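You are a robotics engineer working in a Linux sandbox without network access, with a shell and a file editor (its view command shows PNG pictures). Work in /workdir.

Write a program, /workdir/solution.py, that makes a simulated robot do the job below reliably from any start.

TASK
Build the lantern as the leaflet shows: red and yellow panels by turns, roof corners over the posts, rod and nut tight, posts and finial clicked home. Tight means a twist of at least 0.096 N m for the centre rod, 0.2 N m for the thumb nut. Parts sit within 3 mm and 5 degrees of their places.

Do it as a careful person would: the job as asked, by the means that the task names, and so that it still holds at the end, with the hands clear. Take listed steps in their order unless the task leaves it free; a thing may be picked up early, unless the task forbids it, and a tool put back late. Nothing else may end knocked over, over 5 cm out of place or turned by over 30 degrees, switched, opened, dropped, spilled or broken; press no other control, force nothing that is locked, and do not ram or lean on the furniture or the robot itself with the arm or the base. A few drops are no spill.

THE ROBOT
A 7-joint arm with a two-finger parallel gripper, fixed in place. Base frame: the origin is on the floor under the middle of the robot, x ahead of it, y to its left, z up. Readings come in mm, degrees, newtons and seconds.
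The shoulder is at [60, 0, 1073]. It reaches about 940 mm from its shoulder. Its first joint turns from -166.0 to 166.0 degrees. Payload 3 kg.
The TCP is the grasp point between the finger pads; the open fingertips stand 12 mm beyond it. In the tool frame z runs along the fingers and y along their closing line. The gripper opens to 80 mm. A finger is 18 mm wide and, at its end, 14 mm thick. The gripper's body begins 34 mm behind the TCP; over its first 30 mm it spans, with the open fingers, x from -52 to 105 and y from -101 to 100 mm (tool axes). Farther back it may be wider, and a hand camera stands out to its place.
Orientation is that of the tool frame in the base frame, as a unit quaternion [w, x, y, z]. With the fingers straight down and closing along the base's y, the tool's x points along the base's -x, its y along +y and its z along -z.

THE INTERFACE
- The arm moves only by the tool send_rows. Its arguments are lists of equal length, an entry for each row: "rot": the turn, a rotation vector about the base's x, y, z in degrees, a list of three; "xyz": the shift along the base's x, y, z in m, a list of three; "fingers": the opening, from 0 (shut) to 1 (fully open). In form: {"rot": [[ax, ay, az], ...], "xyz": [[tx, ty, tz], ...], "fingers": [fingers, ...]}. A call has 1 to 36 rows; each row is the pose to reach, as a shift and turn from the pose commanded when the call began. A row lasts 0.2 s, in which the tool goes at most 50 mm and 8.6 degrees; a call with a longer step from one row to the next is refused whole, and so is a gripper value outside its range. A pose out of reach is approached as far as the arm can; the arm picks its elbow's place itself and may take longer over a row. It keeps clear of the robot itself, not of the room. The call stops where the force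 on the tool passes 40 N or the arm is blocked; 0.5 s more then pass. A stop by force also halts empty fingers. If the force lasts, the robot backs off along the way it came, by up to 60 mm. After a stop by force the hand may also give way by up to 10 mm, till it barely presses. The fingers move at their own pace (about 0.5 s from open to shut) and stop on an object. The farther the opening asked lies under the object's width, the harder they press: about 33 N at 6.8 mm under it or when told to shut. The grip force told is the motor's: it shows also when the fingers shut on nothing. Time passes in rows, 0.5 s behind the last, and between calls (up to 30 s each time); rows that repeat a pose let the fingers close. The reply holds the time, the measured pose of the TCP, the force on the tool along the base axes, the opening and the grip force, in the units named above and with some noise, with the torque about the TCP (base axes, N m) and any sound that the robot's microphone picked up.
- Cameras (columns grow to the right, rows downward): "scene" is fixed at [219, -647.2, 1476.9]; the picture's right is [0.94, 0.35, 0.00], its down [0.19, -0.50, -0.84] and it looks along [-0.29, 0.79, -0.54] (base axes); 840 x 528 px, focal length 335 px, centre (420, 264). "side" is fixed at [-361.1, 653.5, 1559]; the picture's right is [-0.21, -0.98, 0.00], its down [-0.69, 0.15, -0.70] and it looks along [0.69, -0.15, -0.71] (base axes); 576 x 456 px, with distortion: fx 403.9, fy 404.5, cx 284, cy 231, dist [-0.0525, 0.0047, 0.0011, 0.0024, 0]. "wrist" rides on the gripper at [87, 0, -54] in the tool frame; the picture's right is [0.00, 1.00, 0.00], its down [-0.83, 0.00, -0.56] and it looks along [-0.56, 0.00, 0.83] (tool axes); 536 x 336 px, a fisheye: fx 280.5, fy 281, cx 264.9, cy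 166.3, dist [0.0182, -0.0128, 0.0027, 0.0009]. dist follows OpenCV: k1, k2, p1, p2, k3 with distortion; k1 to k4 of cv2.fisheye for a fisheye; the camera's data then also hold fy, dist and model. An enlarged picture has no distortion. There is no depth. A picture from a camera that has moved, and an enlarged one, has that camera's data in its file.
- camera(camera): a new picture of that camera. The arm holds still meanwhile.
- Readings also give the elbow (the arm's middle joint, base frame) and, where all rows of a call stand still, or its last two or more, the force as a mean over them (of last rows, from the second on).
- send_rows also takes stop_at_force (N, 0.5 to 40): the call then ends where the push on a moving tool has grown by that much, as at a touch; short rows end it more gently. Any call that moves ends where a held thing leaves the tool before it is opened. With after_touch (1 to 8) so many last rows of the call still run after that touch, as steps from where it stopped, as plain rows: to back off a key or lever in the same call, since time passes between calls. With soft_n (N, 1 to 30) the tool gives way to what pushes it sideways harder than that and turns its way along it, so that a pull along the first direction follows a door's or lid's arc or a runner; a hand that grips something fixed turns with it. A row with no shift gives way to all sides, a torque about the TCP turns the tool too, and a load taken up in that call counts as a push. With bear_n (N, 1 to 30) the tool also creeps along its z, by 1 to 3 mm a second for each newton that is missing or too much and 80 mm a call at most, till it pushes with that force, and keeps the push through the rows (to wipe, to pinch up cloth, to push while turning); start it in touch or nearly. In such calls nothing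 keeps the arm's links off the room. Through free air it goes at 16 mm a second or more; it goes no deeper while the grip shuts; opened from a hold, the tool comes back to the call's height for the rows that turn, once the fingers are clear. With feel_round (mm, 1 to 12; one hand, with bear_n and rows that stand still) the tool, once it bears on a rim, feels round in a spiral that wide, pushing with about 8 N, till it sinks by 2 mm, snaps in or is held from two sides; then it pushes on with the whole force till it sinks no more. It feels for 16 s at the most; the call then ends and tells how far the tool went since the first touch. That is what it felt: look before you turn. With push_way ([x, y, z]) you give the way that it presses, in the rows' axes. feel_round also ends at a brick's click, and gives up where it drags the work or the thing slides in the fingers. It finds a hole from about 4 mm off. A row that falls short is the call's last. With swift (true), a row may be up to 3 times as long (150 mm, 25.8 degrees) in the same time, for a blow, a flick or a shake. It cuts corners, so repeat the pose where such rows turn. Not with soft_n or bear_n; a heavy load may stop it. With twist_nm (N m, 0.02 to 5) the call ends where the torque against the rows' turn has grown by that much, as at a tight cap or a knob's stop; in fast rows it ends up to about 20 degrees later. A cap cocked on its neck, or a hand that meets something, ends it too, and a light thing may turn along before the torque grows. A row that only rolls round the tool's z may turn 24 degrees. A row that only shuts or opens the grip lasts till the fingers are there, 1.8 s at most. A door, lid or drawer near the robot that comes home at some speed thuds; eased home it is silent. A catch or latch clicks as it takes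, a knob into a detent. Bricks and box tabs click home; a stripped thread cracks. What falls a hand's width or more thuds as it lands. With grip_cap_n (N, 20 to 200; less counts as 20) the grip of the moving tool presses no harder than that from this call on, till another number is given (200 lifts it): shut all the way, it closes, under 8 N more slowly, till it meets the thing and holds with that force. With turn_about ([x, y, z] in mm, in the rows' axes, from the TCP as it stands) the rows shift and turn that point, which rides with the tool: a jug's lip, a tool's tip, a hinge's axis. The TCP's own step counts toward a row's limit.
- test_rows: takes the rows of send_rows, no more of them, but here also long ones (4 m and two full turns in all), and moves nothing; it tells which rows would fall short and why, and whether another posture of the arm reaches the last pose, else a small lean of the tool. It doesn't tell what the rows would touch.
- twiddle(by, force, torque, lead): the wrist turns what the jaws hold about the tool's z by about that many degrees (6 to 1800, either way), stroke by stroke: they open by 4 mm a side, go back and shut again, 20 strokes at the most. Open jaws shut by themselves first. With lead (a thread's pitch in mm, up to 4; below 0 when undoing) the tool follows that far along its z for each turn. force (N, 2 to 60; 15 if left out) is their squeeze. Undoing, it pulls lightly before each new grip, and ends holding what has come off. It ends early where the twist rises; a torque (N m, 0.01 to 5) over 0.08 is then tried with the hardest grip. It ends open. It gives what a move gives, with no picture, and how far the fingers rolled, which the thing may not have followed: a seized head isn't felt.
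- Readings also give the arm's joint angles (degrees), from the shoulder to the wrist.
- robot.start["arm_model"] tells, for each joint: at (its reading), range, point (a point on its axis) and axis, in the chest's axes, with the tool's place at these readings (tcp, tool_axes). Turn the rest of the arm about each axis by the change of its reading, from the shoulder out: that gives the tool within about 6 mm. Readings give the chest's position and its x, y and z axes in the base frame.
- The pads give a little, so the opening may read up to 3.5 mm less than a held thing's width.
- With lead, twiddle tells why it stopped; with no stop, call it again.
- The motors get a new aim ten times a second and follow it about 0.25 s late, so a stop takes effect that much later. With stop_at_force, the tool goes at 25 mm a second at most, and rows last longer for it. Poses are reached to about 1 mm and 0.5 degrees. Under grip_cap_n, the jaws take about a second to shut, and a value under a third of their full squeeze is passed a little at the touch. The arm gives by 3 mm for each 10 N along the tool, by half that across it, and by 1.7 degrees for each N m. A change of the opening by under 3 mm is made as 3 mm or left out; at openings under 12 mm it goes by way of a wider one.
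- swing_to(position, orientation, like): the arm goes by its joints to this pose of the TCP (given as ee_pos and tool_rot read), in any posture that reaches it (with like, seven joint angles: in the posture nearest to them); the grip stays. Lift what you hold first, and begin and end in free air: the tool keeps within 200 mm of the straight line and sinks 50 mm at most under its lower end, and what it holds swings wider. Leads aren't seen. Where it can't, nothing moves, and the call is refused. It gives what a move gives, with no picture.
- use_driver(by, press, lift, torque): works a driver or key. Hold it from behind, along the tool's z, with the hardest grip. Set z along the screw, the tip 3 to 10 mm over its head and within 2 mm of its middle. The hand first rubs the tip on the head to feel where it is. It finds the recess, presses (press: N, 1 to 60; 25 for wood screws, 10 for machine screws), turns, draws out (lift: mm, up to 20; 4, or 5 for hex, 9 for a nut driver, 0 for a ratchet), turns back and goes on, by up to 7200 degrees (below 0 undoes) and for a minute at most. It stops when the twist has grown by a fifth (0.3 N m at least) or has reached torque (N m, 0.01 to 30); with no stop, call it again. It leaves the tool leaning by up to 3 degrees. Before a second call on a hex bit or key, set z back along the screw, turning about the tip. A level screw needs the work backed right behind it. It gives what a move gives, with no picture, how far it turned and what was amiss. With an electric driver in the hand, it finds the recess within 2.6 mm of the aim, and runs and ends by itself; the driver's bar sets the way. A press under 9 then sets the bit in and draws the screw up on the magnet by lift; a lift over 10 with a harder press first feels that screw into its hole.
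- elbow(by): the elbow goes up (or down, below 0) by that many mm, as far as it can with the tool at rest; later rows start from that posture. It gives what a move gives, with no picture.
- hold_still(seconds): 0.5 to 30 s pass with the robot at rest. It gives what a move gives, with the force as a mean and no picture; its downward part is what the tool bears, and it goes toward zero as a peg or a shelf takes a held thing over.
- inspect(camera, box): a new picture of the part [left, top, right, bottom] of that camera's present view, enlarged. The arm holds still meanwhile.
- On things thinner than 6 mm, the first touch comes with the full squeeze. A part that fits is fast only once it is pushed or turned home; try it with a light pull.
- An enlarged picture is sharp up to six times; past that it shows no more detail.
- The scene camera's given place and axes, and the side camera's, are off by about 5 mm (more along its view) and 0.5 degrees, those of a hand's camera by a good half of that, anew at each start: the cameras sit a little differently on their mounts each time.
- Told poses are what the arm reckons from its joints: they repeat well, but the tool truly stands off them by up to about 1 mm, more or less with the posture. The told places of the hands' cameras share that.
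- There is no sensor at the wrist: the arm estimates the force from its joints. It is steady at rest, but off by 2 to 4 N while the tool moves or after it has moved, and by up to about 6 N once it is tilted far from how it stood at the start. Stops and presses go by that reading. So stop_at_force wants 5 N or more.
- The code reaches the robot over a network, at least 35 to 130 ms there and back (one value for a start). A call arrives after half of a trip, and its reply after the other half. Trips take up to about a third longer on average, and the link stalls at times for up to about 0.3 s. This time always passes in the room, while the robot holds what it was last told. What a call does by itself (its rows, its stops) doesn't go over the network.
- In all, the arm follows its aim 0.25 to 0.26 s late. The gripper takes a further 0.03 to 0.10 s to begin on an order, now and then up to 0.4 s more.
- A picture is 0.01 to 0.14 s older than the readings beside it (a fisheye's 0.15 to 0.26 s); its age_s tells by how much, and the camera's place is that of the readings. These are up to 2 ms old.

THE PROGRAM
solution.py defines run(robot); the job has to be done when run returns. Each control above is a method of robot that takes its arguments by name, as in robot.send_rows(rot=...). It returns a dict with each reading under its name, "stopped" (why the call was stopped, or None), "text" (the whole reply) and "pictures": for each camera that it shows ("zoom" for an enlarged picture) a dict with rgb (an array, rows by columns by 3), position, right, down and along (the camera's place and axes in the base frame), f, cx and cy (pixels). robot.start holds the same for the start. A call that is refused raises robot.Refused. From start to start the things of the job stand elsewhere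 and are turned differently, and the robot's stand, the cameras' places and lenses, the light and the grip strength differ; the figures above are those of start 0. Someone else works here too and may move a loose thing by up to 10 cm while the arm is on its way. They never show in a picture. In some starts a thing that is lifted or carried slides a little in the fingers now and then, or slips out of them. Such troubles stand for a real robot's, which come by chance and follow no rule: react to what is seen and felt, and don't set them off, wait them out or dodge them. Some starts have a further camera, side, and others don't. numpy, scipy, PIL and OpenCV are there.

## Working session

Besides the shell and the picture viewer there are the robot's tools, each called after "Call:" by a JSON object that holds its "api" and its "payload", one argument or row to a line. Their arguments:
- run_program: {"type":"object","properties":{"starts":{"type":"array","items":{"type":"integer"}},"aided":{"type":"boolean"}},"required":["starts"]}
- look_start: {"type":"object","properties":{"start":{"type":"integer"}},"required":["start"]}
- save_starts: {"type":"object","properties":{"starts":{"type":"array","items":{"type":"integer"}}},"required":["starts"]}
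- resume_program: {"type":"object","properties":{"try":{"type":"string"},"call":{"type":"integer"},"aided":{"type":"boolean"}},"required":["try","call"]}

Start 0 reads:
t: 0.0
ee_pos: [381.0, 166.1, 1001.4]
tool_rot: [0.0, 0.0, 1.0, 0.0]
ft_force: [0.0, 0.0, 0.0]
torque: [0.0, 0.0, 0.0]
gripper_width: 79.9
grip_force: 0.1
joint angles: [25.9, -27.8, 1.5, 157.6, 0.9, 50.2, 26.6]
elbow: [-7.9, -30.0, 1391.0]
chest position: [-0.0, -0.0, 1073.0]
chest axes: [[1.0, 0.0, 0.0], [0.0, 1.0, 0.0], [0.0, 0.0, 1.0]]
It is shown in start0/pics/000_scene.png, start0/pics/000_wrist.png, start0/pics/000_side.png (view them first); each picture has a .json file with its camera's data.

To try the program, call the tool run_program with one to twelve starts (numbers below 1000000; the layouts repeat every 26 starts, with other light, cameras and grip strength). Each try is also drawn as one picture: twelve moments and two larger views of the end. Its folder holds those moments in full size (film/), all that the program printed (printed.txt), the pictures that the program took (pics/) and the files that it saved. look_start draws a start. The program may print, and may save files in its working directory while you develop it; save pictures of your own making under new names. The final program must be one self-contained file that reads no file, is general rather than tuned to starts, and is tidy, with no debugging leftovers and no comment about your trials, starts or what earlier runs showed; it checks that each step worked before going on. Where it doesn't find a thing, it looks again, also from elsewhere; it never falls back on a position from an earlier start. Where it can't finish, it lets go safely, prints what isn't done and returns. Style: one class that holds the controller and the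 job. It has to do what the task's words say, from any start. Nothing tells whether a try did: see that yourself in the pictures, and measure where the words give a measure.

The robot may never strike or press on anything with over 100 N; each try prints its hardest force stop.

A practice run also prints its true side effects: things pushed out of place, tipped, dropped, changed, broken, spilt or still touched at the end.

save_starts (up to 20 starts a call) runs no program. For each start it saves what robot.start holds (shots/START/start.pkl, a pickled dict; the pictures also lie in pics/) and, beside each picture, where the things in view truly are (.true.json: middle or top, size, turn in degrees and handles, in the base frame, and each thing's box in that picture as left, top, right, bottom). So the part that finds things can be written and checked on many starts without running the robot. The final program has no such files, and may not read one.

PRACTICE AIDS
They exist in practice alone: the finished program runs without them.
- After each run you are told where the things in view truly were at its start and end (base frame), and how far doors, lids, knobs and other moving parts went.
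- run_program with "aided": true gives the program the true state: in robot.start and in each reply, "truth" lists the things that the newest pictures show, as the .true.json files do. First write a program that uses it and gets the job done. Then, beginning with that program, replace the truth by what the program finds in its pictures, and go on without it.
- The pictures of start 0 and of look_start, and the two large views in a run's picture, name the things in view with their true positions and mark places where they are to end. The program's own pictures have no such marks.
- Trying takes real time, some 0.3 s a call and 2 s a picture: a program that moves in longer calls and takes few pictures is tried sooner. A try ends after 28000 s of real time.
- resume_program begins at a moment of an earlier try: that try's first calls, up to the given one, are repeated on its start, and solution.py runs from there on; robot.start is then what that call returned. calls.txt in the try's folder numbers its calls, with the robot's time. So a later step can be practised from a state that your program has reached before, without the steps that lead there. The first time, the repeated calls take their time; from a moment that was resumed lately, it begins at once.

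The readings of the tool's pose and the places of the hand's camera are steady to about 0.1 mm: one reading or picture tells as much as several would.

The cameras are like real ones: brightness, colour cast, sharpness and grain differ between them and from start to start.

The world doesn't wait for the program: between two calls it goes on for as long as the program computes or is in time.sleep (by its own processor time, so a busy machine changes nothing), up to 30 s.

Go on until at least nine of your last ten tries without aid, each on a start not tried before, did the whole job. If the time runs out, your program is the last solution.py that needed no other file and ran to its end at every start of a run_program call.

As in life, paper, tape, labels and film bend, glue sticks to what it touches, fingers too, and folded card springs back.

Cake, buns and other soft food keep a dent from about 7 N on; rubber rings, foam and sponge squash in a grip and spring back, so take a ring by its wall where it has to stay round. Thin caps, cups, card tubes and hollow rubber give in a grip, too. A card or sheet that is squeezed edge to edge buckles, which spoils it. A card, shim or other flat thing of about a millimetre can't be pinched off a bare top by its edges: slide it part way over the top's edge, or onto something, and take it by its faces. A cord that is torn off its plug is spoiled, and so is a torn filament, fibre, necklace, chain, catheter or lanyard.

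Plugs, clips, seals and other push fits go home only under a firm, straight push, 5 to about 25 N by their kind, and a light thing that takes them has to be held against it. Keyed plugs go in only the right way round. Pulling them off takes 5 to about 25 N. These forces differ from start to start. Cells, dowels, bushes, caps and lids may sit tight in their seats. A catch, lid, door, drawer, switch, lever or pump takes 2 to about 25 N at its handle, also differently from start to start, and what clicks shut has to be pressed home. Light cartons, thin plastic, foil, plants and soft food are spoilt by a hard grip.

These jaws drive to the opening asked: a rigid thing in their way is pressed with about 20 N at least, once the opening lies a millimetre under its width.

```bash
cd /workdir; ls -laR . | head -50; cat start0/pics/*.json; nproc; python3 -c "import cv2, numpy, scipy; print(cv2.__version__, numpy.__version__, scipy.__version__)"
```

```text
.:
total 16
drwxr-xr-x  4 agent agent 4096 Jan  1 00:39 .
drwxr-xr-x 22 root  root  4096 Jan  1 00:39 ..
drwxr-xr-x  2 agent agent 4096 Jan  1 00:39 pics
drwxr-xr-x  3 agent agent 4096 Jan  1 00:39 start0

./pics:
total 8
drwxr-xr-x 2 agent agent 4096 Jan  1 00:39 .
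drwxr-xr-x 4 agent agent 4096 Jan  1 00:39 ..

./start0:
total 12
drwxr-xr-x 3 agent agent 4096 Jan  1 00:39 .
drwxr-xr-x 4 agent agent 4096 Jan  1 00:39 ..
drwxr-xr-x 2 agent agent 4096 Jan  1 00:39 pics

./start0/pics:
total 1436
drwxr-xr-x 2 agent agent   4096 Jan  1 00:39 .
drwxr-xr-x 3 agent agent   4096 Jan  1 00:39 ..
-rw-r--r-- 1 agent agent    196 Jan  1  1970 000_scene.json
-rw-r--r-- 1 agent agent 721718 Jan  1  1970 000_scene.png
-rw-r--r-- 1 agent agent    276 Jan  1  1970 000_side.json
-rw-r--r-- 1 agent agent 426677 Jan  1  1970 000_side.png
-rw-r--r-- 1 agent agent    271 Jan  1  1970 000_wrist.json
-rw-r--r-- 1 agent agent 292538 Jan  1  1970 000_wrist.png
{"position": [219.0, -647.2, 1476.9], "right": [0.9374, 0.3482, 0.0], "down": [0.1864, -0.5018, -0.8447], "along": [-0.2942, 0.7918, -0.5353], "f": 335.3, "cx": 420.0, "cy": 264.0, "age_s": 0.024}{"position": [-361.1, 653.5, 1559.0], "right": [-0.2119, -0.9773, 0.0], "down": [-0.6935, 0.1504, -0.7046], "along": [0.6886, -0.1493, -0.7096], "f": 403.9, "cx": 284.0, "cy": 231.0, "fy": 404.5, "dist": [-0.0525, 0.0047, 0.0011, 0.0024, 0], "model": "radial", "age_s": 0.041}{"position": [293.4, 165.1, 1055.4], "right": [-0.0003, 1.0, -0.0008], "down": [0.8275, 0.0007, 0.5616], "along": [0.5616, -0.0005, -0.8275], "f": 280.5, "cx": 264.9, "cy": 166.3, "fy": 281.0, "dist": [0.0182, -0.0128, 0.0027, 0.0009], "model": "fisheye", "age_s": 0.217}2
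4.12.0 2.3.5 1.16.1
```

View /workdir/start0/pics/000_scene.png

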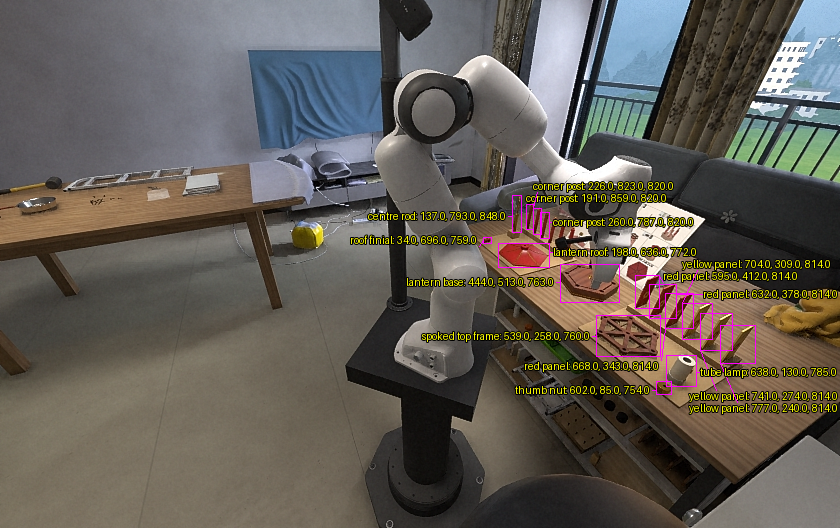

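View /workdir/start0/pics/000_wrist.png

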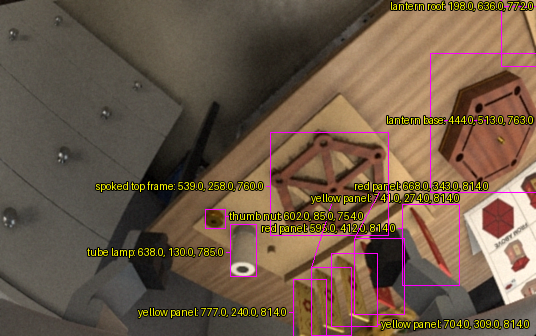

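View /workdir/start0/pics/000_side.png

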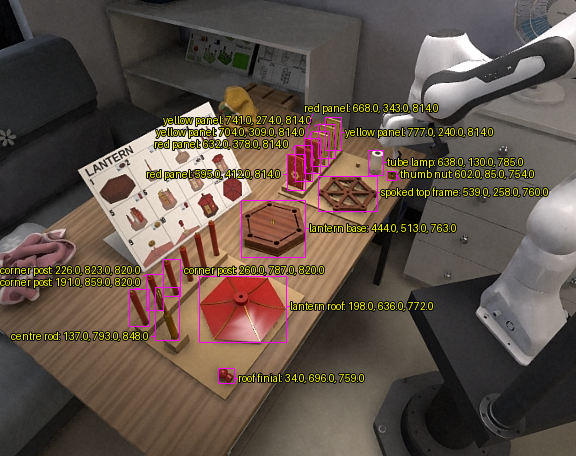

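Call:
{"api": "save_starts", "payload": {
  "starts": [0,1,2,3,4,5,6,7,8,9,10,11,12,13,14,15,16,17,18,19]
}}

```text
shots/0: start.pkl, pics/000_scene.true.json, pics/000_wrist.true.json, pics/000_side.true.json
shots/1: start.pkl, pics/000_scene.true.json, pics/000_wrist.true.json, pics/000_side.true.json
shots/2: start.pkl, pics/000_scene.true.json, pics/000_wrist.true.json, pics/000_side.true.json
shots/3: start.pkl, pics/000_scene.true.json, pics/000_wrist.true.json, pics/000_side.true.json
shots/4: start.pkl, pics/000_scene.true.json, pics/000_wrist.true.json, pics/000_side.true.json
shots/5: start.pkl, pics/000_scene.true.json, pics/000_wrist.true.json, pics/000_side.true.json
shots/6: start.pkl, pics/000_scene.true.json, pics/000_wrist.true.json, pics/000_side.true.json
shots/7: start.pkl, pics/000_scene.true.json, pics/000_wrist.true.json, pics/000_side.true.json
shots/8: start.pkl, pics/000_scene.true.json, pics/000_wrist.true.json, pics/000_side.true.json
shots/9: start.pkl, pics/000_scene.true.json, pics/000_wrist.true.json, pics/000_side.true.json
shots/10: start.pkl, pics/000_scene.true.json, pics/000_wrist.true.json, pics/000_side.true.json
shots/11: start.pkl, pics/000_scene.true.json, pics/000_wrist.true.json, pics/000_side.true.json
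shots/12: start.pkl, pics/000_scene.true.json, pics/000_wrist.true.json, pics/000_side.true.json
shots/13: start.pkl, pics/000_scene.true.json, pics/000_wrist.true.json, pics/000_side.true.json
shots/14: start.pkl, pics/000_scene.true.json, pics/000_wrist.true.json, pics/000_side.true.json
shots/15: start.pkl, pics/000_scene.true.json, pics/000_wrist.true.json, pics/000_side.true.json
shots/16: start.pkl, pics/000_scene.true.json, pics/000_wrist.true.json, pics/000_side.true.json
shots/17: start.pkl, pics/000_scene.true.json, pics/000_wrist.true.json, pics/000_side.true.json
shots/18: start.pkl, pics/000_scene.true.json, pics/000_wrist.true.json, pics/000_side.true.json
shots/19: start.pkl, pics/000_scene.true.json, pics/000_wrist.true.json, pics/000_side.true.json
```

Call:
{"api": "save_starts", "payload": {
  "starts": [20,21,22,23,24,25]
}}

```text
shots/20: start.pkl, pics/000_scene.true.json, pics/000_wrist.true.json, pics/000_side.true.json
shots/21: start.pkl, pics/000_scene.true.json, pics/000_wrist.true.json, pics/000_side.true.json
shots/22: start.pkl, pics/000_scene.true.json, pics/000_wrist.true.json, pics/000_side.true.json
shots/23: start.pkl, pics/000_scene.true.json, pics/000_wrist.true.json, pics/000_side.true.json
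shots/24: start.pkl, pics/000_scene.true.json, pics/000_wrist.true.json, pics/000_side.true.json
shots/25: start.pkl, pics/000_scene.true.json, pics/000_wrist.true.json, pics/000_side.true.json
```

```bash
cd /workdir; ls shots/0/pics; cat shots/0/pics/000_side.true.json; echo; python3 -c "
import pickle
s=pickle.load(open('shots/0/start.pkl','rb'))
for k,v in s.items():
    if k!='pictures': print(k,':',v)
for k,v in s['pictures'].items(): print(k,{a:(b.shape if a=='rgb' else b) for a,b in v.items()})
"
```

```text
000_scene.json
000_scene.png
000_scene.true.json
000_side.json
000_side.png
000_side.true.json
000_wrist.json
000_wrist.png
000_wrist.true.json
{"time_s": 0.0, "things": [{"name": "lantern base", "centre": [444.0, 513.0, 763.0], "size": [196.0, 170.0, 46.0], "yaw": -124.0, "tilt": 0, "foot_top_z": [740.0, 786.0], "box": [241, 200, 305, 257]}, {"name": "red panel", "centre": [595.0, 412.0, 814.0], "size": [56.0, 4.0, 132.0], "yaw": -133.0, "tilt": 0, "foot_top_z": [748.0, 880.0], "box": [287, 154, 305, 190]}, {"name": "yellow panel", "centre": [704.0, 309.0, 814.0], "size": [56.0, 4.0, 132.0], "yaw": -133.0, "tilt": 0, "foot_top_z": [748.0, 880.0], "box": [311, 131, 328, 166]}, {"name": "red panel", "centre": [632.0, 378.0, 814.0], "size": [56.0, 4.0, 132.0], "yaw": -133.0, "tilt": 0, "foot_top_z": [748.0, 880.0], "box": [295, 145, 312, 181]}, {"name": "yellow panel", "centre": [741.0, 274.0, 814.0], "size": [56.0, 4.0, 132.0], "yaw": -133.0, "tilt": 0, "foot_top_z": [748.0, 880.0], "box": [318, 124, 335, 158]}, {"name": "red panel", "centre": [668.0, 343.0, 814.0], "size": [56.0, 4.0, 132.0], "yaw": -133.0, "tilt": 0, "foot_top_z": [748.0, 880.0], "box": [304, 138, 320, 173]}, {"name": "yellow panel", "centre": [777.0, 240.0, 814.0], "size": [56.0, 4.0, 132.0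], "yaw": -133.0, "tilt": 0, "foot_top_z": [748.0, 880.0], "box": [325, 117, 341, 150]}, {"name": "tube lamp", "centre": [638.0, 130.0, 785.0], "size": [38.0, 38.0, 75.0], "yaw": 79.0, "tilt": 0, "foot_top_z": [748.0, 823.0], "box": [368, 150, 383, 175]}, {"name": "spoked top frame", "centre": [539.0, 258.0, 760.0], "size": [180.0, 159.0, 10.0], "yaw": -43.0, "tilt": 0, "foot_top_z": [755.0, 765.0], "box": [318, 176, 377, 211]}, {"name": "lantern roof", "centre": [198.0, 636.0, 772.0], "size": [208.0, 180.0, 48.0], "yaw": -46.0, "tilt": 0, "foot_top_z": [748.0, 796.0], "box": [199, 276, 286, 342]}, {"name": "centre rod", "centre": [137.0, 793.0, 848.0], "size": [17.0, 17.0, 200.0], "yaw": 44.0, "tilt": 0, "foot_top_z": [748.0, 948.0], "box": [155, 287, 179, 340]}, {"name": "thumb nut", "centre": [602.0, 85.0, 754.0], "size": [30.0, 30.0, 13.0], "yaw": 56.0, "tilt": 0, "foot_top_z": [748.0, 761.0], "box": [387, 171, 396, 180]}, {"name": "roof finial", "centre": [34.0, 696.0, 759.0], "size": [23.0, 23.0, 33.0], "yaw": -135.0, "tilt": 83, "foot_top_z": [746.0, 772.0], "box": [218, 368, 234, 383]}, {"name": "corner post", "centre": [191.0, 859.0, 820.0], "size": [15.0, 15.0, 144.0], "yaw": 44.0, "tilt": 0, "foot_top_z": [748.0, 892.0], "box": [129, 289, 149, 326]}, {"name": "corner post", "centre": [226.0, 823.0, 820.0], "size": [15.0, 15.0, 144.0], "yaw": 44.0, "tilt": 0, "foot_top_z": [748.0, 892.0], "box": [146, 274, 163, 310]}, {"name": "corner post", "centre": [260.0, 787.0, 820.0], "size": [15.0, 15.0, 144.0], "yaw": 44.0, "tilt": 0, "foot_top_z": [748.0, 892.0], "box": [163, 259, 180, 296]}]}
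stopped : None
text : t: 0.0
ee_pos: [381.0, 166.1, 1001.4]
tool_rot: [0.0, 0.0, 1.0, 0.0]
ft_force: [0.0, 0.0, 0.0]
torque: [0.0, 0.0, 0.0]
gripper_width: 79.9
grip_force: 0.1
joint angles: [25.9, -27.8, 1.5, 157.6, 0.9, 50.2, 26.6]
elbow: [-7.9, -30.0, 1391.0]
chest position: [-0.0, -0.0, 1073.0]
chest axes: [[1.0, 0.0, 0.0], [0.0, 1.0, 0.0], [0.0, 0.0, 1.0]]
t : 0.0
ee_pos : [381.0, 166.1, 1001.4]
tool_rot : [0.0, 0.0, 1.0, 0.0]
ft_force : [0.0, 0.0, 0.0]
torque : [0.0, 0.0, 0.0]
gripper_width : 79.9
grip_force : 0.1
joint angles : [25.9, -27.8, 1.5, 157.6, 0.9, 50.2, 26.6]
elbow : [-7.9, -30.0, 1391.0]
chest position : [-0.0, -0.0, 1073.0]
chest axes : [[1.0, 0.0, 0.0], [0.0, 1.0, 0.0], [0.0, 0.0, 1.0]]
arm_model : {'at': [25.86, -27.8, 1.55, 157.65, 0.92, 50.15, 26.59], 'range': [[-164.0, 164.0], [-99.0, 99.0], [-164.0, 164.0], [6.0, 174.0], [-164.0, 164.0], [-33.0, 179.0], [-209.0, 119.0]], 'point': [[60.0, 0.0, 0.0], [60.0, 0.0, 0.0], [-72.6, -64.3, 279.5], [-8.0, -30.5, 318.0], [302.2, 126.6, 135.3], [302.2, 126.6, 135.3], [380.9, 166.0, 28.3]], 'axis': [[0.0, 0.0, 1.0], [-0.4361, 0.8999, 0.0], [-0.4198, -0.2034, 0.8845], [-0.4575, 0.8891, -0.0126], [0.6863, 0.3441, -0.6408], [-0.4483, 0.8939, -0.0002], [0.0001, -0.0002, -1.0]], 'slides': [False, False, False, False, False, False, False], 'tcp': [380.9, 166.0, -71.7], 'tool_axes': [[-1.0, -0.0008, -0.0001], [-0.0008, 1.0, -0.0002], [0.0001, -0.0002, -1.0]]}
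scene {'position': array([ 219. , -647.2, 1476.9]), 'right': array([0.9374, 0.3482, 0.    ]), 'down': array([ 0.1864, -0.5018, -0.8447]), 'along': array([-0.2942,  0.7918, -0.5353]), 'f': 335.3, 'cx': 420.0, 'cy': 264.0, 'age_s': 0.024, 'rgb': (528, 840, 3)}
wrist {'position': array([ 293.4,  165.1, 1055.4]), 'right': array([-3.e-04,  1.e+00, -8.e-04]), 'down': array([8.275e-01, 7.000e-04, 5.616e-01]), 'along': array([ 5.616e-01, -5.000e-04, -8.275e-01]), 'f': 280.5, 'cx': 264.9, 'cy': 166.3, 'fy': 281.0, 'dist': array([ 0.0182, -0.0128,  0.0027,  0.0009]), 'model': 'fisheye', 'age_s': 0.217, 'rgb': (336, 536, 3)}
side {'position': array([-361.1,  653.5, 1559. ]), 'right': array([-0.2119, -0.9773,  0.    ]), 'down': array([-0.6935,  0.1504, -0.7046]), 'along': array([ 0.6886, -0.1493, -0.7096]), 'f': 403.9, 'cx': 284.0, 'cy': 231.0, 'fy': 404.5, 'dist': array([-0.0525,  0.0047,  0.0011,  0.0024,  0.    ]), 'model': 'radial', 'age_s': 0.041, 'rgb': (456, 576, 3)}
```

```bash
cd /workdir; python3 -c "
import json,glob,pickle
for s in range(26):
    T={}
    for f in glob.glob(f'shots/{s}/pics/*.true.json'):
        for t in json.load(open(f))['things']:
            T[(t['name'],tuple(t['centre']))]=t
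    st=pickle.load(open(f'shots/{s}/start.pkl','rb'))
    print('---',s,st['ee_pos'],st['tool_rot'],st['chest position'],list(st['pictures']), st['arm_model']['point'][0], st['joint angles'])
    for k in sorted(T):
        t=T[k]
        if s<4 or t['name'] in('lantern base','roof finial','centre rod','tube lamp'): print('  ',t['name'],t['centre'],t['size'],t['yaw'],t['tilt'],t['foot_top_z'], {a:b for a,b in t.items() if a not in ('name','centre','size','yaw','tilt','foot_top_z','box')})
"
```

```text
--- 0 [381.0, 166.1, 1001.4] [0.0, 0.0, 1.0, 0.0] [-0.0, -0.0, 1073.0] ['scene', 'wrist', 'side'] [60.0, 0.0, 0.0] [25.9, -27.8, 1.5, 157.6, 0.9, 50.2, 26.6]
   centre rod [137.0, 793.0, 848.0] [17.0, 17.0, 200.0] 44.0 0 [748.0, 948.0] {}
   corner post [191.0, 859.0, 820.0] [15.0, 15.0, 144.0] 44.0 0 [748.0, 892.0] {}
   corner post [226.0, 823.0, 820.0] [15.0, 15.0, 144.0] 44.0 0 [748.0, 892.0] {}
   corner post [260.0, 787.0, 820.0] [15.0, 15.0, 144.0] 44.0 0 [748.0, 892.0] {}
   lantern base [444.0, 513.0, 763.0] [196.0, 170.0, 46.0] -124.0 0 [740.0, 786.0] {}
   lantern roof [198.0, 636.0, 772.0] [208.0, 180.0, 48.0] -46.0 0 [748.0, 796.0] {}
   red panel [595.0, 412.0, 814.0] [56.0, 4.0, 132.0] -133.0 0 [748.0, 880.0] {}
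   red panel [632.0, 378.0, 814.0] [56.0, 4.0, 132.0] -133.0 0 [748.0, 880.0] {}
   red panel [668.0, 343.0, 814.0] [56.0, 4.0, 132.0] -133.0 0 [748.0, 880.0] {}
   roof finial [34.0, 696.0, 759.0] [23.0, 23.0, 33.0] -135.0 83 [746.0, 772.0] {}
   spoked top frame [539.0, 258.0, 760.0] [180.0, 159.0, 10.0] -43.0 0 [755.0, 765.0] {}
   thumb nut [602.0, 85.0, 754.0] [30.0, 30.0, 13.0] 56.0 0 [748.0, 761.0] {}
   tube lamp [638.0, 130.0, 785.0] [38.0, 38.0, 75.0] 79.0 0 [748.0, 823.0] {}
   yellow panel [704.0, 309.0, 814.0] [56.0, 4.0, 132.0] -133.0 0 [748.0, 880.0] {}
   yellow panel [741.0, 274.0, 814.0] [56.0, 4.0, 132.0] -133.0 0 [748.0, 880.0] {}
   yellow panel [777.0, 240.0, 814.0] [56.0, 4.0, 132.0] -133.0 0 [748.0, 880.0] {}
--- 1 [181.3, 428.9, 1046.1] [0.0, -0.001, 1.0, -0.001] [0.1, 0.0, 1073.0] ['scene', 'wrist', 'side'] [60.0, 0.0, 0.0] [74.1, -15.7, 0.2, 139.7, 0.0, 56.1, 74.2]
   centre rod [241.0, 686.0, 848.0] [17.0, 17.0, 200.0] 45.0 0 [748.0, 948.0] {}
   corner post [294.0, 753.0, 820.0] [15.0, 15.0, 144.0] 45.0 0 [748.0, 892.0] {}
   corner post [329.0, 718.0, 820.0] [15.0, 15.0, 144.0] 45.0 0 [748.0, 892.0] {}
   corner post [364.0, 682.0, 820.0] [15.0, 15.0, 144.0] 45.0 0 [748.0, 892.0] {}
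   lantern base [573.0, 429.0, 763.0] [196.0, 170.0, 46.0] 6.0 0 [740.0, 786.0] {}
   lantern roof [304.0, 530.0, 772.0] [208.0, 180.0, 48.0] -45.0 0 [748.0, 796.0] {}
   red panel [711.0, 322.0, 814.0] [56.0, 4.0, 132.0] -135.0 0 [748.0, 880.0] {}
   red panel [746.0, 286.0, 814.0] [56.0, 4.0, 132.0] -135.0 0 [748.0, 880.0] {}
   red panel [781.0, 251.0, 814.0] [56.0, 4.0, 132.0] -135.0 0 [748.0, 880.0] {}
   roof finial [167.0, 581.0, 759.0] [23.0, 23.0, 33.0] -122.0 83 [746.0, 772.0] {}
   spoked top frame [651.0, 170.0, 760.0] [180.0, 159.0, 10.0] -45.0 0 [755.0, 765.0] {}
   thumb nut [725.0, 18.0, 754.0] [30.0, 30.0, 13.0] 45.0 0 [748.0, 761.0] {}
   tube lamp [776.0, 114.0, 785.0] [38.0, 38.0, 75.0] 148.0 0 [748.0, 823.0] {}
   yellow panel [817.0, 215.0, 814.0] [56.0, 4.0, 132.0] -135.0 0 [748.0, 880.0] {}
   yellow panel [852.0, 180.0, 814.0] [56.0, 4.0, 132.0] -135.0 0 [748.0, 880.0] {}
   yellow panel [887.0, 145.0, 814.0] [56.0, 4.0, 132.0] -135.0 0 [748.0, 880.0] {}
--- 2 [439.3, 275.1, 1079.2] [0.001, -0.001, 1.0, 0.0] [-0.0, 0.1, 1072.9] ['scene', 'wrist', 'side'] [60.0, 0.0, 0.0] [34.6, -13.9, 1.3, 132.8, 0.3, 61.0, 35.6]
   centre rod [114.0, 767.0, 848.0] [17.0, 17.0, 200.0] 49.0 0 [748.0, 948.0] {}
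   corner post [162.0, 837.0, 820.0] [15.0, 15.0, 144.0] 49.0 0 [748.0, 892.0] {}
   corner post [200.0, 805.0, 820.0] [15.0, 15.0, 144.0] 49.0 0 [748.0, 892.0] {}
   corner post [238.0, 772.0, 820.0] [15.0, 15.0, 144.0] 49.0 0 [748.0, 892.0] {}
   lantern base [408.0, 456.0, 763.0] [196.0, 170.0, 46.0] -49.0 0 [740.0, 786.0] {}
   lantern roof [189.0, 616.0, 772.0] [208.0, 180.0, 48.0] -41.0 0 [748.0, 796.0] {}
   red panel [569.0, 392.0, 814.0] [56.0, 4.0, 132.0] -135.0 0 [748.0, 880.0] {}
   red panel [605.0, 357.0, 814.0] [56.0, 4.0, 132.0] -135.0 0 [748.0, 880.0] {}
   red panel [640.0, 322.0, 814.0] [56.0, 4.0, 132.0] -135.0 0 [748.0, 880.0] {}
   roof finial [53.0, 668.0, 759.0] [23.0, 23.0, 33.0] -149.0 83 [746.0, 772.0] {}
   spoked top frame [509.0, 240.0, 760.0] [180.0, 159.0, 10.0] -45.0 0 [755.0, 765.0] {}
   thumb nut [610.0, 155.0, 754.0] [30.0, 30.0, 13.0] 115.0 0 [748.0, 761.0] {}
   tube lamp [683.0, 177.0, 785.0] [38.0, 38.0, 75.0] -90.0 0 [748.0, 823.0] {}
   yellow panel [675.0, 286.0, 814.0] [56.0, 4.0, 132.0] -135.0 0 [748.0, 880.0] {}
   yellow panel [711.0, 251.0, 814.0] [56.0, 4.0, 132.0] -135.0 0 [748.0, 880.0] {}
   yellow panel [746.0, 216.0, 814.0] [56.0, 4.0, 132.0] -135.0 0 [748.0, 880.0] {}
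--- 3 [-6.5, 485.0, 1055.6] [0.0, 0.0, 1.0, 0.0] [-0.1, -0.1, 1073.1] ['scene', 'wrist', 'side'] [60.0, 0.0, 0.0] [39.4, -16.0, 55.6, 130.7, 15.4, 59.4, 86.1]
   centre rod [64.0, 721.0, 848.0] [17.0, 17.0, 200.0] 45.0 0 [748.0, 948.0] {}
   corner post [117.0, 788.0, 820.0] [15.0, 15.0, 144.0] 45.0 0 [748.0, 892.0] {}
   corner post [152.0, 753.0, 820.0] [15.0, 15.0, 144.0] 45.0 0 [748.0, 892.0] {}
   corner post [188.0, 718.0, 820.0] [15.0, 15.0, 144.0] 45.0 0 [748.0, 892.0] {}
   lantern base [401.0, 460.0, 763.0] [196.0, 170.0, 46.0] -156.0 0 [740.0, 786.0] {}
   lantern roof [109.0, 567.0, 772.0] [208.0, 180.0, 48.0] -121.0 0 [748.0, 796.0] {}
   red panel [534.0, 357.0, 814.0] [56.0, 4.0, 132.0] -135.0 0 [748.0, 880.0] {}
   red panel [569.0, 322.0, 814.0] [56.0, 4.0, 132.0] -135.0 0 [748.0, 880.0] {}
   red panel [605.0, 286.0, 814.0] [56.0, 4.0, 132.0] -135.0 0 [748.0, 880.0] {}
   roof finial [-10.0, 647.0, 764.0] [23.0, 23.0, 33.0] 45.0 0 [748.0, 781.0] {}
   spoked top frame [474.0, 205.0, 760.0] [180.0, 159.0, 10.0] -45.0 0 [755.0, 765.0] {}
   thumb nut [548.0, 53.0, 754.0] [30.0, 30.0, 13.0] 45.0 0 [748.0, 761.0] {}
   tube lamp [599.0, 81.0, 785.0] [38.0, 38.0, 75.0] 66.0 0 [748.0, 823.0] {}
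   yellow panel [640.0, 251.0, 814.0] [56.0, 4.0, 132.0] -135.0 0 [748.0, 880.0] {}
   yellow panel [675.0, 216.0, 814.0] [56.0, 4.0, 132.0] -135.0 0 [748.0, 880.0] {}
   yellow panel [711.0, 180.0, 814.0] [56.0, 4.0, 132.0] -135.0 0 [748.0, 880.0] {}
--- 4 [-7.5, 442.5, 1067.1] [0.0, -0.001, 1.0, 0.001] [-0.3, -0.1, 1073.0] ['scene', 'wrist', 'side'] [60.0, 0.0, 0.0] [49.6, -24.5, 45.6, 136.9, 19.7, 62.1, 83.0]
   centre rod [99.0, 757.0, 848.0] [17.0, 17.0, 200.0] 45.0 0 [748.0, 948.0] {}
   lantern base [379.0, 477.0, 763.0] [196.0, 170.0, 46.0] -52.0 0 [740.0, 786.0] {}
   roof finial [25.0, 682.0, 764.0] [23.0, 23.0, 33.0] 45.0 0 [748.0, 781.0] {}
   tube lamp [680.0, 163.0, 785.0] [38.0, 38.0, 75.0] 57.0 0 [748.0, 823.0] {}
--- 5 [396.5, 279.2, 1085.5] [0.0, -0.001, 1.0, 0.0] [0.0, -0.1, 1073.1] ['scene', 'wrist', 'side'] [60.0, 0.0, 0.0] [37.9, -19.6, 1.6, 137.4, 0.6, 62.3, 39.1]
   centre rod [205.0, 721.0, 848.0] [17.0, 17.0, 200.0] 45.0 0 [748.0, 948.0] {}
   lantern base [509.0, 417.0, 763.0] [196.0, 170.0, 46.0] -44.0 0 [740.0, 786.0] {}
   roof finial [131.0, 647.0, 764.0] [23.0, 23.0, 33.0] 45.0 0 [748.0, 781.0] {}
   tube lamp [734.0, 83.0, 785.0] [38.0, 38.0, 75.0] 115.0 0 [748.0, 823.0] {}
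--- 6 [-10.0, 504.0, 1095.9] [0.0, 0.0, 1.0, 0.0] [-0.1, -0.0, 1073.0] ['scene', 'wrist', 'side'] [60.0, 0.0, 0.0] [53.6, -10.4, 42.1, 123.5, 7.7, 64.4, 92.0]
   centre rod [196.0, 789.0, 848.0] [17.0, 17.0, 200.0] 43.0 0 [748.0, 948.0] {}
   lantern base [496.0, 475.0, 763.0] [196.0, 170.0, 46.0] 142.0 0 [740.0, 786.0] {}
   roof finial [88.0, 667.0, 759.0] [23.0, 23.0, 33.0] -88.0 82 [745.0, 773.0] {}
   tube lamp [754.0, 201.0, 785.0] [38.0, 38.0, 75.0] -161.0 0 [748.0, 823.0] {}
--- 7 [550.8, -58.8, 1027.4] [0.0, 0.0, 1.0, 0.0] [-0.0, 0.0, 1072.9] ['scene', 'wrist', 'side'] [60.0, 0.0, 0.0] [26.6, -7.3, -32.9, 132.5, -4.9, 53.7, -3.1]
   centre rod [186.0, 619.0, 848.0] [17.0, 17.0, 200.0] 48.0 0 [748.0, 948.0] {}
   lantern base [509.0, 337.0, 763.0] [196.0, 170.0, 46.0] 32.0 0 [740.0, 786.0] {}
   roof finial [92.0, 522.0, 759.0] [23.0, 23.0, 33.0] -143.0 83 [746.0, 772.0] {}
   tube lamp [701.0, 34.0, 785.0] [38.0, 38.0, 75.0] -46.0 0 [748.0, 823.0] {}
--- 8 [117.4, 488.5, 1004.7] [0.0, 0.0, 1.0, 0.0] [0.1, -0.0, 1072.9] ['scene', 'wrist', 'side'] [60.0, 0.0, 0.0] [77.6, -4.7, 5.6, 134.6, 0.6, 50.1, 82.8]
   centre rod [207.0, 729.0, 848.0] [17.0, 17.0, 200.0] 45.0 0 [748.0, 948.0] {}
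   lantern base [493.0, 430.0, 763.0] [196.0, 170.0, 46.0] -154.0 0 [740.0, 786.0] {}
   roof finial [133.0, 655.0, 764.0] [23.0, 23.0, 33.0] 45.0 0 [748.0, 781.0] {}
   tube lamp [783.0, 148.0, 785.0] [38.0, 38.0, 75.0] 109.0 0 [748.0, 823.0] {}
--- 9 [228.0, 490.7, 1053.1] [0.0, 0.0, 1.0, -0.001] [-0.2, 0.1, 1072.9] ['scene', 'wrist', 'side'] [60.0, 0.0, 0.0] [69.8, -3.8, 1.3, 125.7, 0.1, 58.1, 71.1]
   centre rod [241.0, 686.0, 848.0] [17.0, 17.0, 200.0] 45.0 0 [748.0, 948.0] {}
   lantern base [567.0, 461.0, 763.0] [196.0, 170.0, 46.0] -133.0 0 [740.0, 786.0] {}
   roof finial [166.0, 612.0, 764.0] [23.0, 23.0, 33.0] 45.0 0 [748.0, 781.0] {}
   tube lamp [807.0, 118.0, 785.0] [38.0, 38.0, 75.0] -124.0 0 [748.0, 823.0] {}
--- 10 [331.5, 451.0, 1056.5] [0.0, 0.0, 1.0, 0.0] [-0.2, 0.1, 1072.9] ['scene', 'wrist', 'side'] [60.0, 0.0, 0.0] [58.4, -2.7, 0.6, 124.0, 0.0, 58.7, 59.0]
   centre rod [64.0, 721.0, 848.0] [17.0, 17.0, 200.0] 45.0 0 [748.0, 948.0] {}
   lantern base [385.0, 477.0, 763.0] [196.0, 170.0, 46.0] -117.0 0 [740.0, 786.0] {}
   roof finial [-10.0, 647.0, 764.0] [23.0, 23.0, 33.0] 45.0 0 [748.0, 781.0] {}
   tube lamp [595.0, 121.0, 785.0] [38.0, 38.0, 75.0] 46.0 0 [748.0, 823.0] {}
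--- 11 [481.8, -53.4, 993.4] [0.0, 0.001, 1.0, 0.0] [0.1, 0.1, 1072.9] ['scene', 'wrist', 'side'] [60.0, 0.0, 0.0] [-1.8, -14.9, -5.5, 147.4, -2.0, 47.5, -5.7]
   centre rod [236.0, 687.0, 848.0] [17.0, 17.0, 200.0] 45.0 0 [748.0, 948.0] {}
   lantern base [549.0, 421.0, 763.0] [196.0, 170.0, 46.0] 148.0 0 [740.0, 786.0] {}
   roof finial [119.0, 554.0, 756.0] [23.0, 23.0, 33.0] -146.0 60 [738.0, 774.0] {}
   tube lamp [795.0, 76.0, 785.0] [38.0, 38.0, 75.0] -43.0 0 [748.0, 823.0] {}
--- 12 [392.9, 324.9, 1009.0] [0.0, 0.0, 1.0, 0.0] [0.0, 0.0, 1073.0] ['scene', 'wrist', 'side'] [60.0, 0.0, 0.0] [44.1, -9.5, 0.2, 139.2, 0.0, 50.3, 44.3]
   centre rod [186.0, 778.0, 848.0] [17.0, 17.0, 200.0] 45.0 0 [748.0, 948.0] {}
   lantern base [453.0, 454.0, 763.0] [196.0, 170.0, 46.0] 47.0 0 [740.0, 786.0] {}
   roof finial [112.0, 704.0, 764.0] [23.0, 23.0, 33.0] 45.0 0 [748.0, 781.0] {}
   tube lamp [747.0, 177.0, 785.0] [38.0, 38.0, 75.0] -5.0 0 [748.0, 823.0] {}
--- 13 [387.7, 264.2, 1036.5] [0.0, 0.001, 1.0, 0.0] [0.0, 0.0, 1072.9] ['scene', 'wrist', 'side'] [60.0, 0.0, 0.0] [38.2, -19.5, 0.6, 144.9, 0.3, 54.6, 38.8]
   centre rod [64.0, 792.0, 848.0] [17.0, 17.0, 200.0] 45.0 0 [748.0, 948.0] {}
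   lantern base [355.0, 526.0, 763.0] [196.0, 170.0, 46.0] -45.0 0 [740.0, 786.0] {}
   roof finial [-10.0, 718.0, 764.0] [23.0, 23.0, 33.0] 45.0 0 [748.0, 781.0] {}
   tube lamp [611.0, 215.0, 785.0] [38.0, 38.0, 75.0] 45.0 0 [748.0, 823.0] {}
--- 14 [353.5, 158.0, 1095.4] [0.0, 0.0, 1.0, 0.0] [-0.0, -0.1, 1073.2] ['scene', 'wrist', 'side'] [60.0, 0.0, 0.0] [27.4, -40.4, 0.8, 152.0, 0.5, 68.4, 27.8]
   centre rod [134.0, 651.0, 848.0] [17.0, 17.0, 200.0] 45.0 0 [748.0, 948.0] {}
   lantern base [473.0, 372.0, 763.0] [196.0, 170.0, 46.0] -139.0 0 [740.0, 786.0] {}
   roof finial [31.0, 543.0, 759.0] [23.0, 23.0, 33.0] -70.0 83 [746.0, 772.0] {}
   tube lamp [673.0, 33.0, 785.0] [38.0, 38.0, 75.0] -44.0 0 [748.0, 823.0] {}
--- 15 [405.4, 292.4, 1002.1] [0.0, 0.0, 1.0, 0.0] [0.0, -0.1, 1073.0] ['scene', 'wrist', 'side'] [60.0, 0.0, 0.0] [40.1, -11.0, 0.2, 142.0, 0.0, 49.0, 40.3]
   centre rod [99.0, 757.0, 848.0] [17.0, 17.0, 200.0] 45.0 0 [748.0, 948.0] {}
   lantern base [426.0, 506.0, 763.0] [196.0, 170.0, 46.0] -104.0 0 [740.0, 786.0] {}
   roof finial [25.0, 682.0, 764.0] [23.0, 23.0, 33.0] 45.0 0 [748.0, 781.0] {}
   tube lamp [674.0, 197.0, 785.0] [38.0, 38.0, 75.0] 36.0 0 [748.0, 823.0] {}
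--- 16 [88.7, 508.2, 1013.1] [0.0, 0.001, 1.0, 0.0] [-0.0, 0.2, 1073.0] ['scene', 'wrist', 'side'] [60.0, 0.0, 0.0] [79.0, -2.6, 7.8, 130.8, 0.4, 51.8, 86.6]
   centre rod [209.0, 727.0, 848.0] [17.0, 17.0, 200.0] 46.0 0 [748.0, 948.0] {}
   lantern base [517.0, 425.0, 763.0] [196.0, 170.0, 46.0] -39.0 0 [740.0, 786.0] {}
   roof finial [102.0, 617.0, 759.0] [23.0, 23.0, 33.0] 63.0 83 [746.0, 772.0] {}
   tube lamp [788.0, 145.0, 785.0] [38.0, 38.0, 75.0] -148.0 0 [748.0, 823.0] {}
--- 17 [428.5, 227.9, 1005.4] [0.0, 0.0, 1.0, 0.0] [-0.2, 0.1, 1072.8] ['scene', 'wrist', 'side'] [60.0, 0.0, 0.0] [31.3, -14.6, 0.4, 145.2, 0.1, 49.4, 31.6]
   centre rod [106.0, 761.0, 848.0] [17.0, 17.0, 200.0] 44.0 0 [748.0, 948.0] {}
   lantern base [413.0, 491.0, 763.0] [196.0, 170.0, 46.0] 29.0 0 [740.0, 786.0] {}
   roof finial [15.0, 676.0, 759.0] [23.0, 23.0, 33.0] 155.0 83 [746.0, 772.0] {}
   tube lamp [663.0, 192.0, 785.0] [38.0, 38.0, 75.0] 132.0 0 [748.0, 823.0] {}
--- 18 [557.5, -4.7, 1059.3] [-0.001, 0.0, 1.0, 0.0] [0.0, -0.1, 1073.0] ['scene', 'wrist', 'side'] [60.0, 0.0, 0.0] [-0.1, -7.7, -0.4, 129.3, -0.1, 58.5, -0.5]
   centre rod [134.0, 651.0, 848.0] [17.0, 17.0, 200.0] 45.0 0 [748.0, 948.0] {}
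   lantern base [483.0, 450.0, 763.0] [196.0, 170.0, 46.0] 133.0 0 [740.0, 786.0] {}
   roof finial [60.0, 576.0, 764.0] [23.0, 23.0, 33.0] 45.0 0 [748.0, 781.0] {}
   tube lamp [688.0, 69.0, 785.0] [38.0, 38.0, 75.0] 163.0 0 [748.0, 823.0] {}
--- 19 [97.2, 442.1, 1055.6] [0.0, 0.0, 1.0, -0.001] [-0.1, -0.1, 1073.1] ['scene', 'wrist', 'side'] [60.0, 0.0, 0.0] [72.1, -17.2, 12.6, 139.3, 4.3, 57.7, 81.8]
   centre rod [244.0, 690.0, 848.0] [17.0, 17.0, 200.0] 45.0 0 [748.0, 948.0] {}
   lantern base [540.0, 401.0, 763.0] [196.0, 170.0, 46.0] 43.0 0 [740.0, 786.0] {}
   roof finial [135.0, 551.0, 756.0] [23.0, 23.0, 33.0] -97.0 60 [738.0, 774.0] {}
   tube lamp [805.0, 139.0, 785.0] [38.0, 38.0, 75.0] 53.0 0 [748.0, 823.0] {}
--- 20 [367.1, -114.2, 1037.6] [0.001, 0.0, 1.0, 0.001] [-0.1, 0.0, 1073.0] ['scene', 'wrist', 'side'] [60.0, 0.0, 0.0] [-18.8, -38.5, -1.6, 159.5, -1.1, 59.0, -19.6]
   centre rod [703.0, 357.0, 848.0] [17.0, 17.0, 200.0] 3.0 0 [748.0, 948.0] {}
   lantern base [730.0, -39.0, 763.0] [196.0, 170.0, 46.0] -3.0 0 [740.0, 786.0] {}
   roof finial [576.0, 332.0, 759.0] [23.0, 23.0, 33.0] 95.0 83 [746.0, 772.0] {}
   tube lamp [699.0, -428.0, 785.0] [38.0, 38.0, 75.0] 0.0 0 [748.0, 823.0] {}
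--- 21 [401.5, 11.7, 1046.9] [0.001, 0.0, 1.0, 0.0] [0.0, -0.1, 1072.9] ['scene', 'wrist', 'side'] [60.0, 0.0, 0.0] [1.7, -36.1, 0.3, 156.5, 0.2, 59.5, 1.8]
   centre rod [134.0, 651.0, 848.0] [17.0, 17.0, 200.0] 45.0 0 [748.0, 948.0] {}
   lantern base [463.0, 411.0, 763.0] [196.0, 170.0, 46.0] -114.0 0 [740.0, 786.0] {}
   roof finial [89.0, 579.0, 759.0] [23.0, 23.0, 33.0] -142.0 83 [746.0, 772.0] {}
   tube lamp [711.0, 90.0, 785.0] [38.0, 38.0, 75.0] -68.0 0 [748.0, 823.0] {}
--- 22 [35.2, 377.1, 1035.0] [0.0, 0.001, 1.0, 0.0] [-0.0, -0.1, 1073.0] ['scene', 'wrist', 'side'] [60.0, 0.0, 0.0] [68.7, -30.1, 24.4, 151.7, 14.3, 57.0, 82.3]
   centre rod [170.0, 686.0, 848.0] [17.0, 17.0, 200.0] 45.0 0 [748.0, 948.0] {}
   lantern base [451.0, 398.0, 763.0] [196.0, 170.0, 46.0] -56.0 0 [740.0, 786.0] {}
   roof finial [103.0, 606.0, 759.0] [23.0, 23.0, 33.0] -142.0 83 [746.0, 772.0] {}
   tube lamp [751.0, 93.0, 785.0] [38.0, 38.0, 75.0] -137.0 0 [748.0, 823.0] {}
--- 23 [198.4, 499.9, 1060.1] [0.0, 0.0, 1.0, 0.0] [0.1, 0.1, 1073.1] ['scene', 'wrist', 'side'] [60.0, 0.0, 0.0] [74.5, -4.2, 0.1, 125.2, 0.0, 59.0, 74.5]
   centre rod [184.0, 634.0, 848.0] [17.0, 17.0, 200.0] 44.0 0 [748.0, 948.0] {}
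   lantern base [525.0, 367.0, 763.0] [196.0, 170.0, 46.0] -29.0 0 [740.0, 786.0] {}
   roof finial [125.0, 561.0, 759.0] [23.0, 23.0, 33.0] -131.0 83 [746.0, 772.0] {}
   tube lamp [739.0, 27.0, 785.0] [38.0, 38.0, 75.0] -44.0 0 [748.0, 823.0] {}
--- 24 [219.5, 340.9, 989.6] [0.0, -0.001, 1.0, 0.0] [-0.2, -0.0, 1073.3] ['scene', 'wrist', 'side'] [60.0, 0.0, 0.0] [63.3, -23.4, 1.7, 156.0, 0.9, 47.3, 64.1]
   centre rod [64.0, 721.0, 848.0] [17.0, 17.0, 200.0] 45.0 0 [748.0, 948.0] {}
   lantern base [360.0, 441.0, 763.0] [196.0, 170.0, 46.0] -153.0 0 [740.0, 786.0] {}
   roof finial [-11.0, 647.0, 764.0] [23.0, 23.0, 33.0] 45.0 0 [748.0, 781.0] {}
   tube lamp [617.0, 143.0, 785.0] [38.0, 38.0, 75.0] -113.0 0 [748.0, 823.0] {}
--- 25 [379.8, 80.0, 1054.2] [-0.001, 0.002, 1.0, -0.001] [0.1, 0.1, 1073.0] ['scene', 'wrist', 'side'] [60.0, 0.0, 0.0] [49.0, -45.9, -32.5, 156.2, -24.8, 67.0, 35.5]
   centre rod [135.0, 721.0, 848.0] [17.0, 17.0, 200.0] 45.0 0 [748.0, 948.0] {}
   lantern base [453.0, 455.0, 763.0] [196.0, 170.0, 46.0] 86.0 0 [740.0, 786.0] {}
   roof finial [53.0, 620.0, 759.0] [23.0, 23.0, 33.0] 69.0 83 [746.0, 772.0] {}
   tube lamp [690.0, 141.0, 785.0] [38.0, 38.0, 75.0] 41.0 0 [748.0, 823.0] {}
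```

```bash
cd /workdir; mkdir -p v; python3 -c "
import cv2,numpy as np,os
ims=[cv2.imread(f'shots/{s}/pics/000_scene.png') for s in range(26)]
print([i.shape for i in ims])
for k in range(0,26,9):
    L=[cv2.resize(i,(630,396)) for i in ims[k:k+9]]
    while len(L)<9: L.append(L[0]*0)
    cv2.imwrite(f'v/sc{k}.png',np.vstack([np.hstack(L[j:j+3]) for j in (0,3,6)]))
"
```

```text
[(528, 840, 3), (528, 840, 3), (528, 840, 3), (528, 840, 3), (528, 840, 3), (528, 840, 3), (528, 840, 3), (528, 840, 3), (528, 840, 3), (528, 840, 3), (528, 840, 3), (528, 840, 3), (528, 840, 3), (528, 840, 3), (528, 840, 3), (528, 840, 3), (528, 840, 3), (528, 840, 3), (528, 840, 3), (528, 840, 3), (528, 840, 3), (528, 840, 3), (528, 840, 3), (528, 840, 3), (528, 840, 3), (528, 840, 3)]
```

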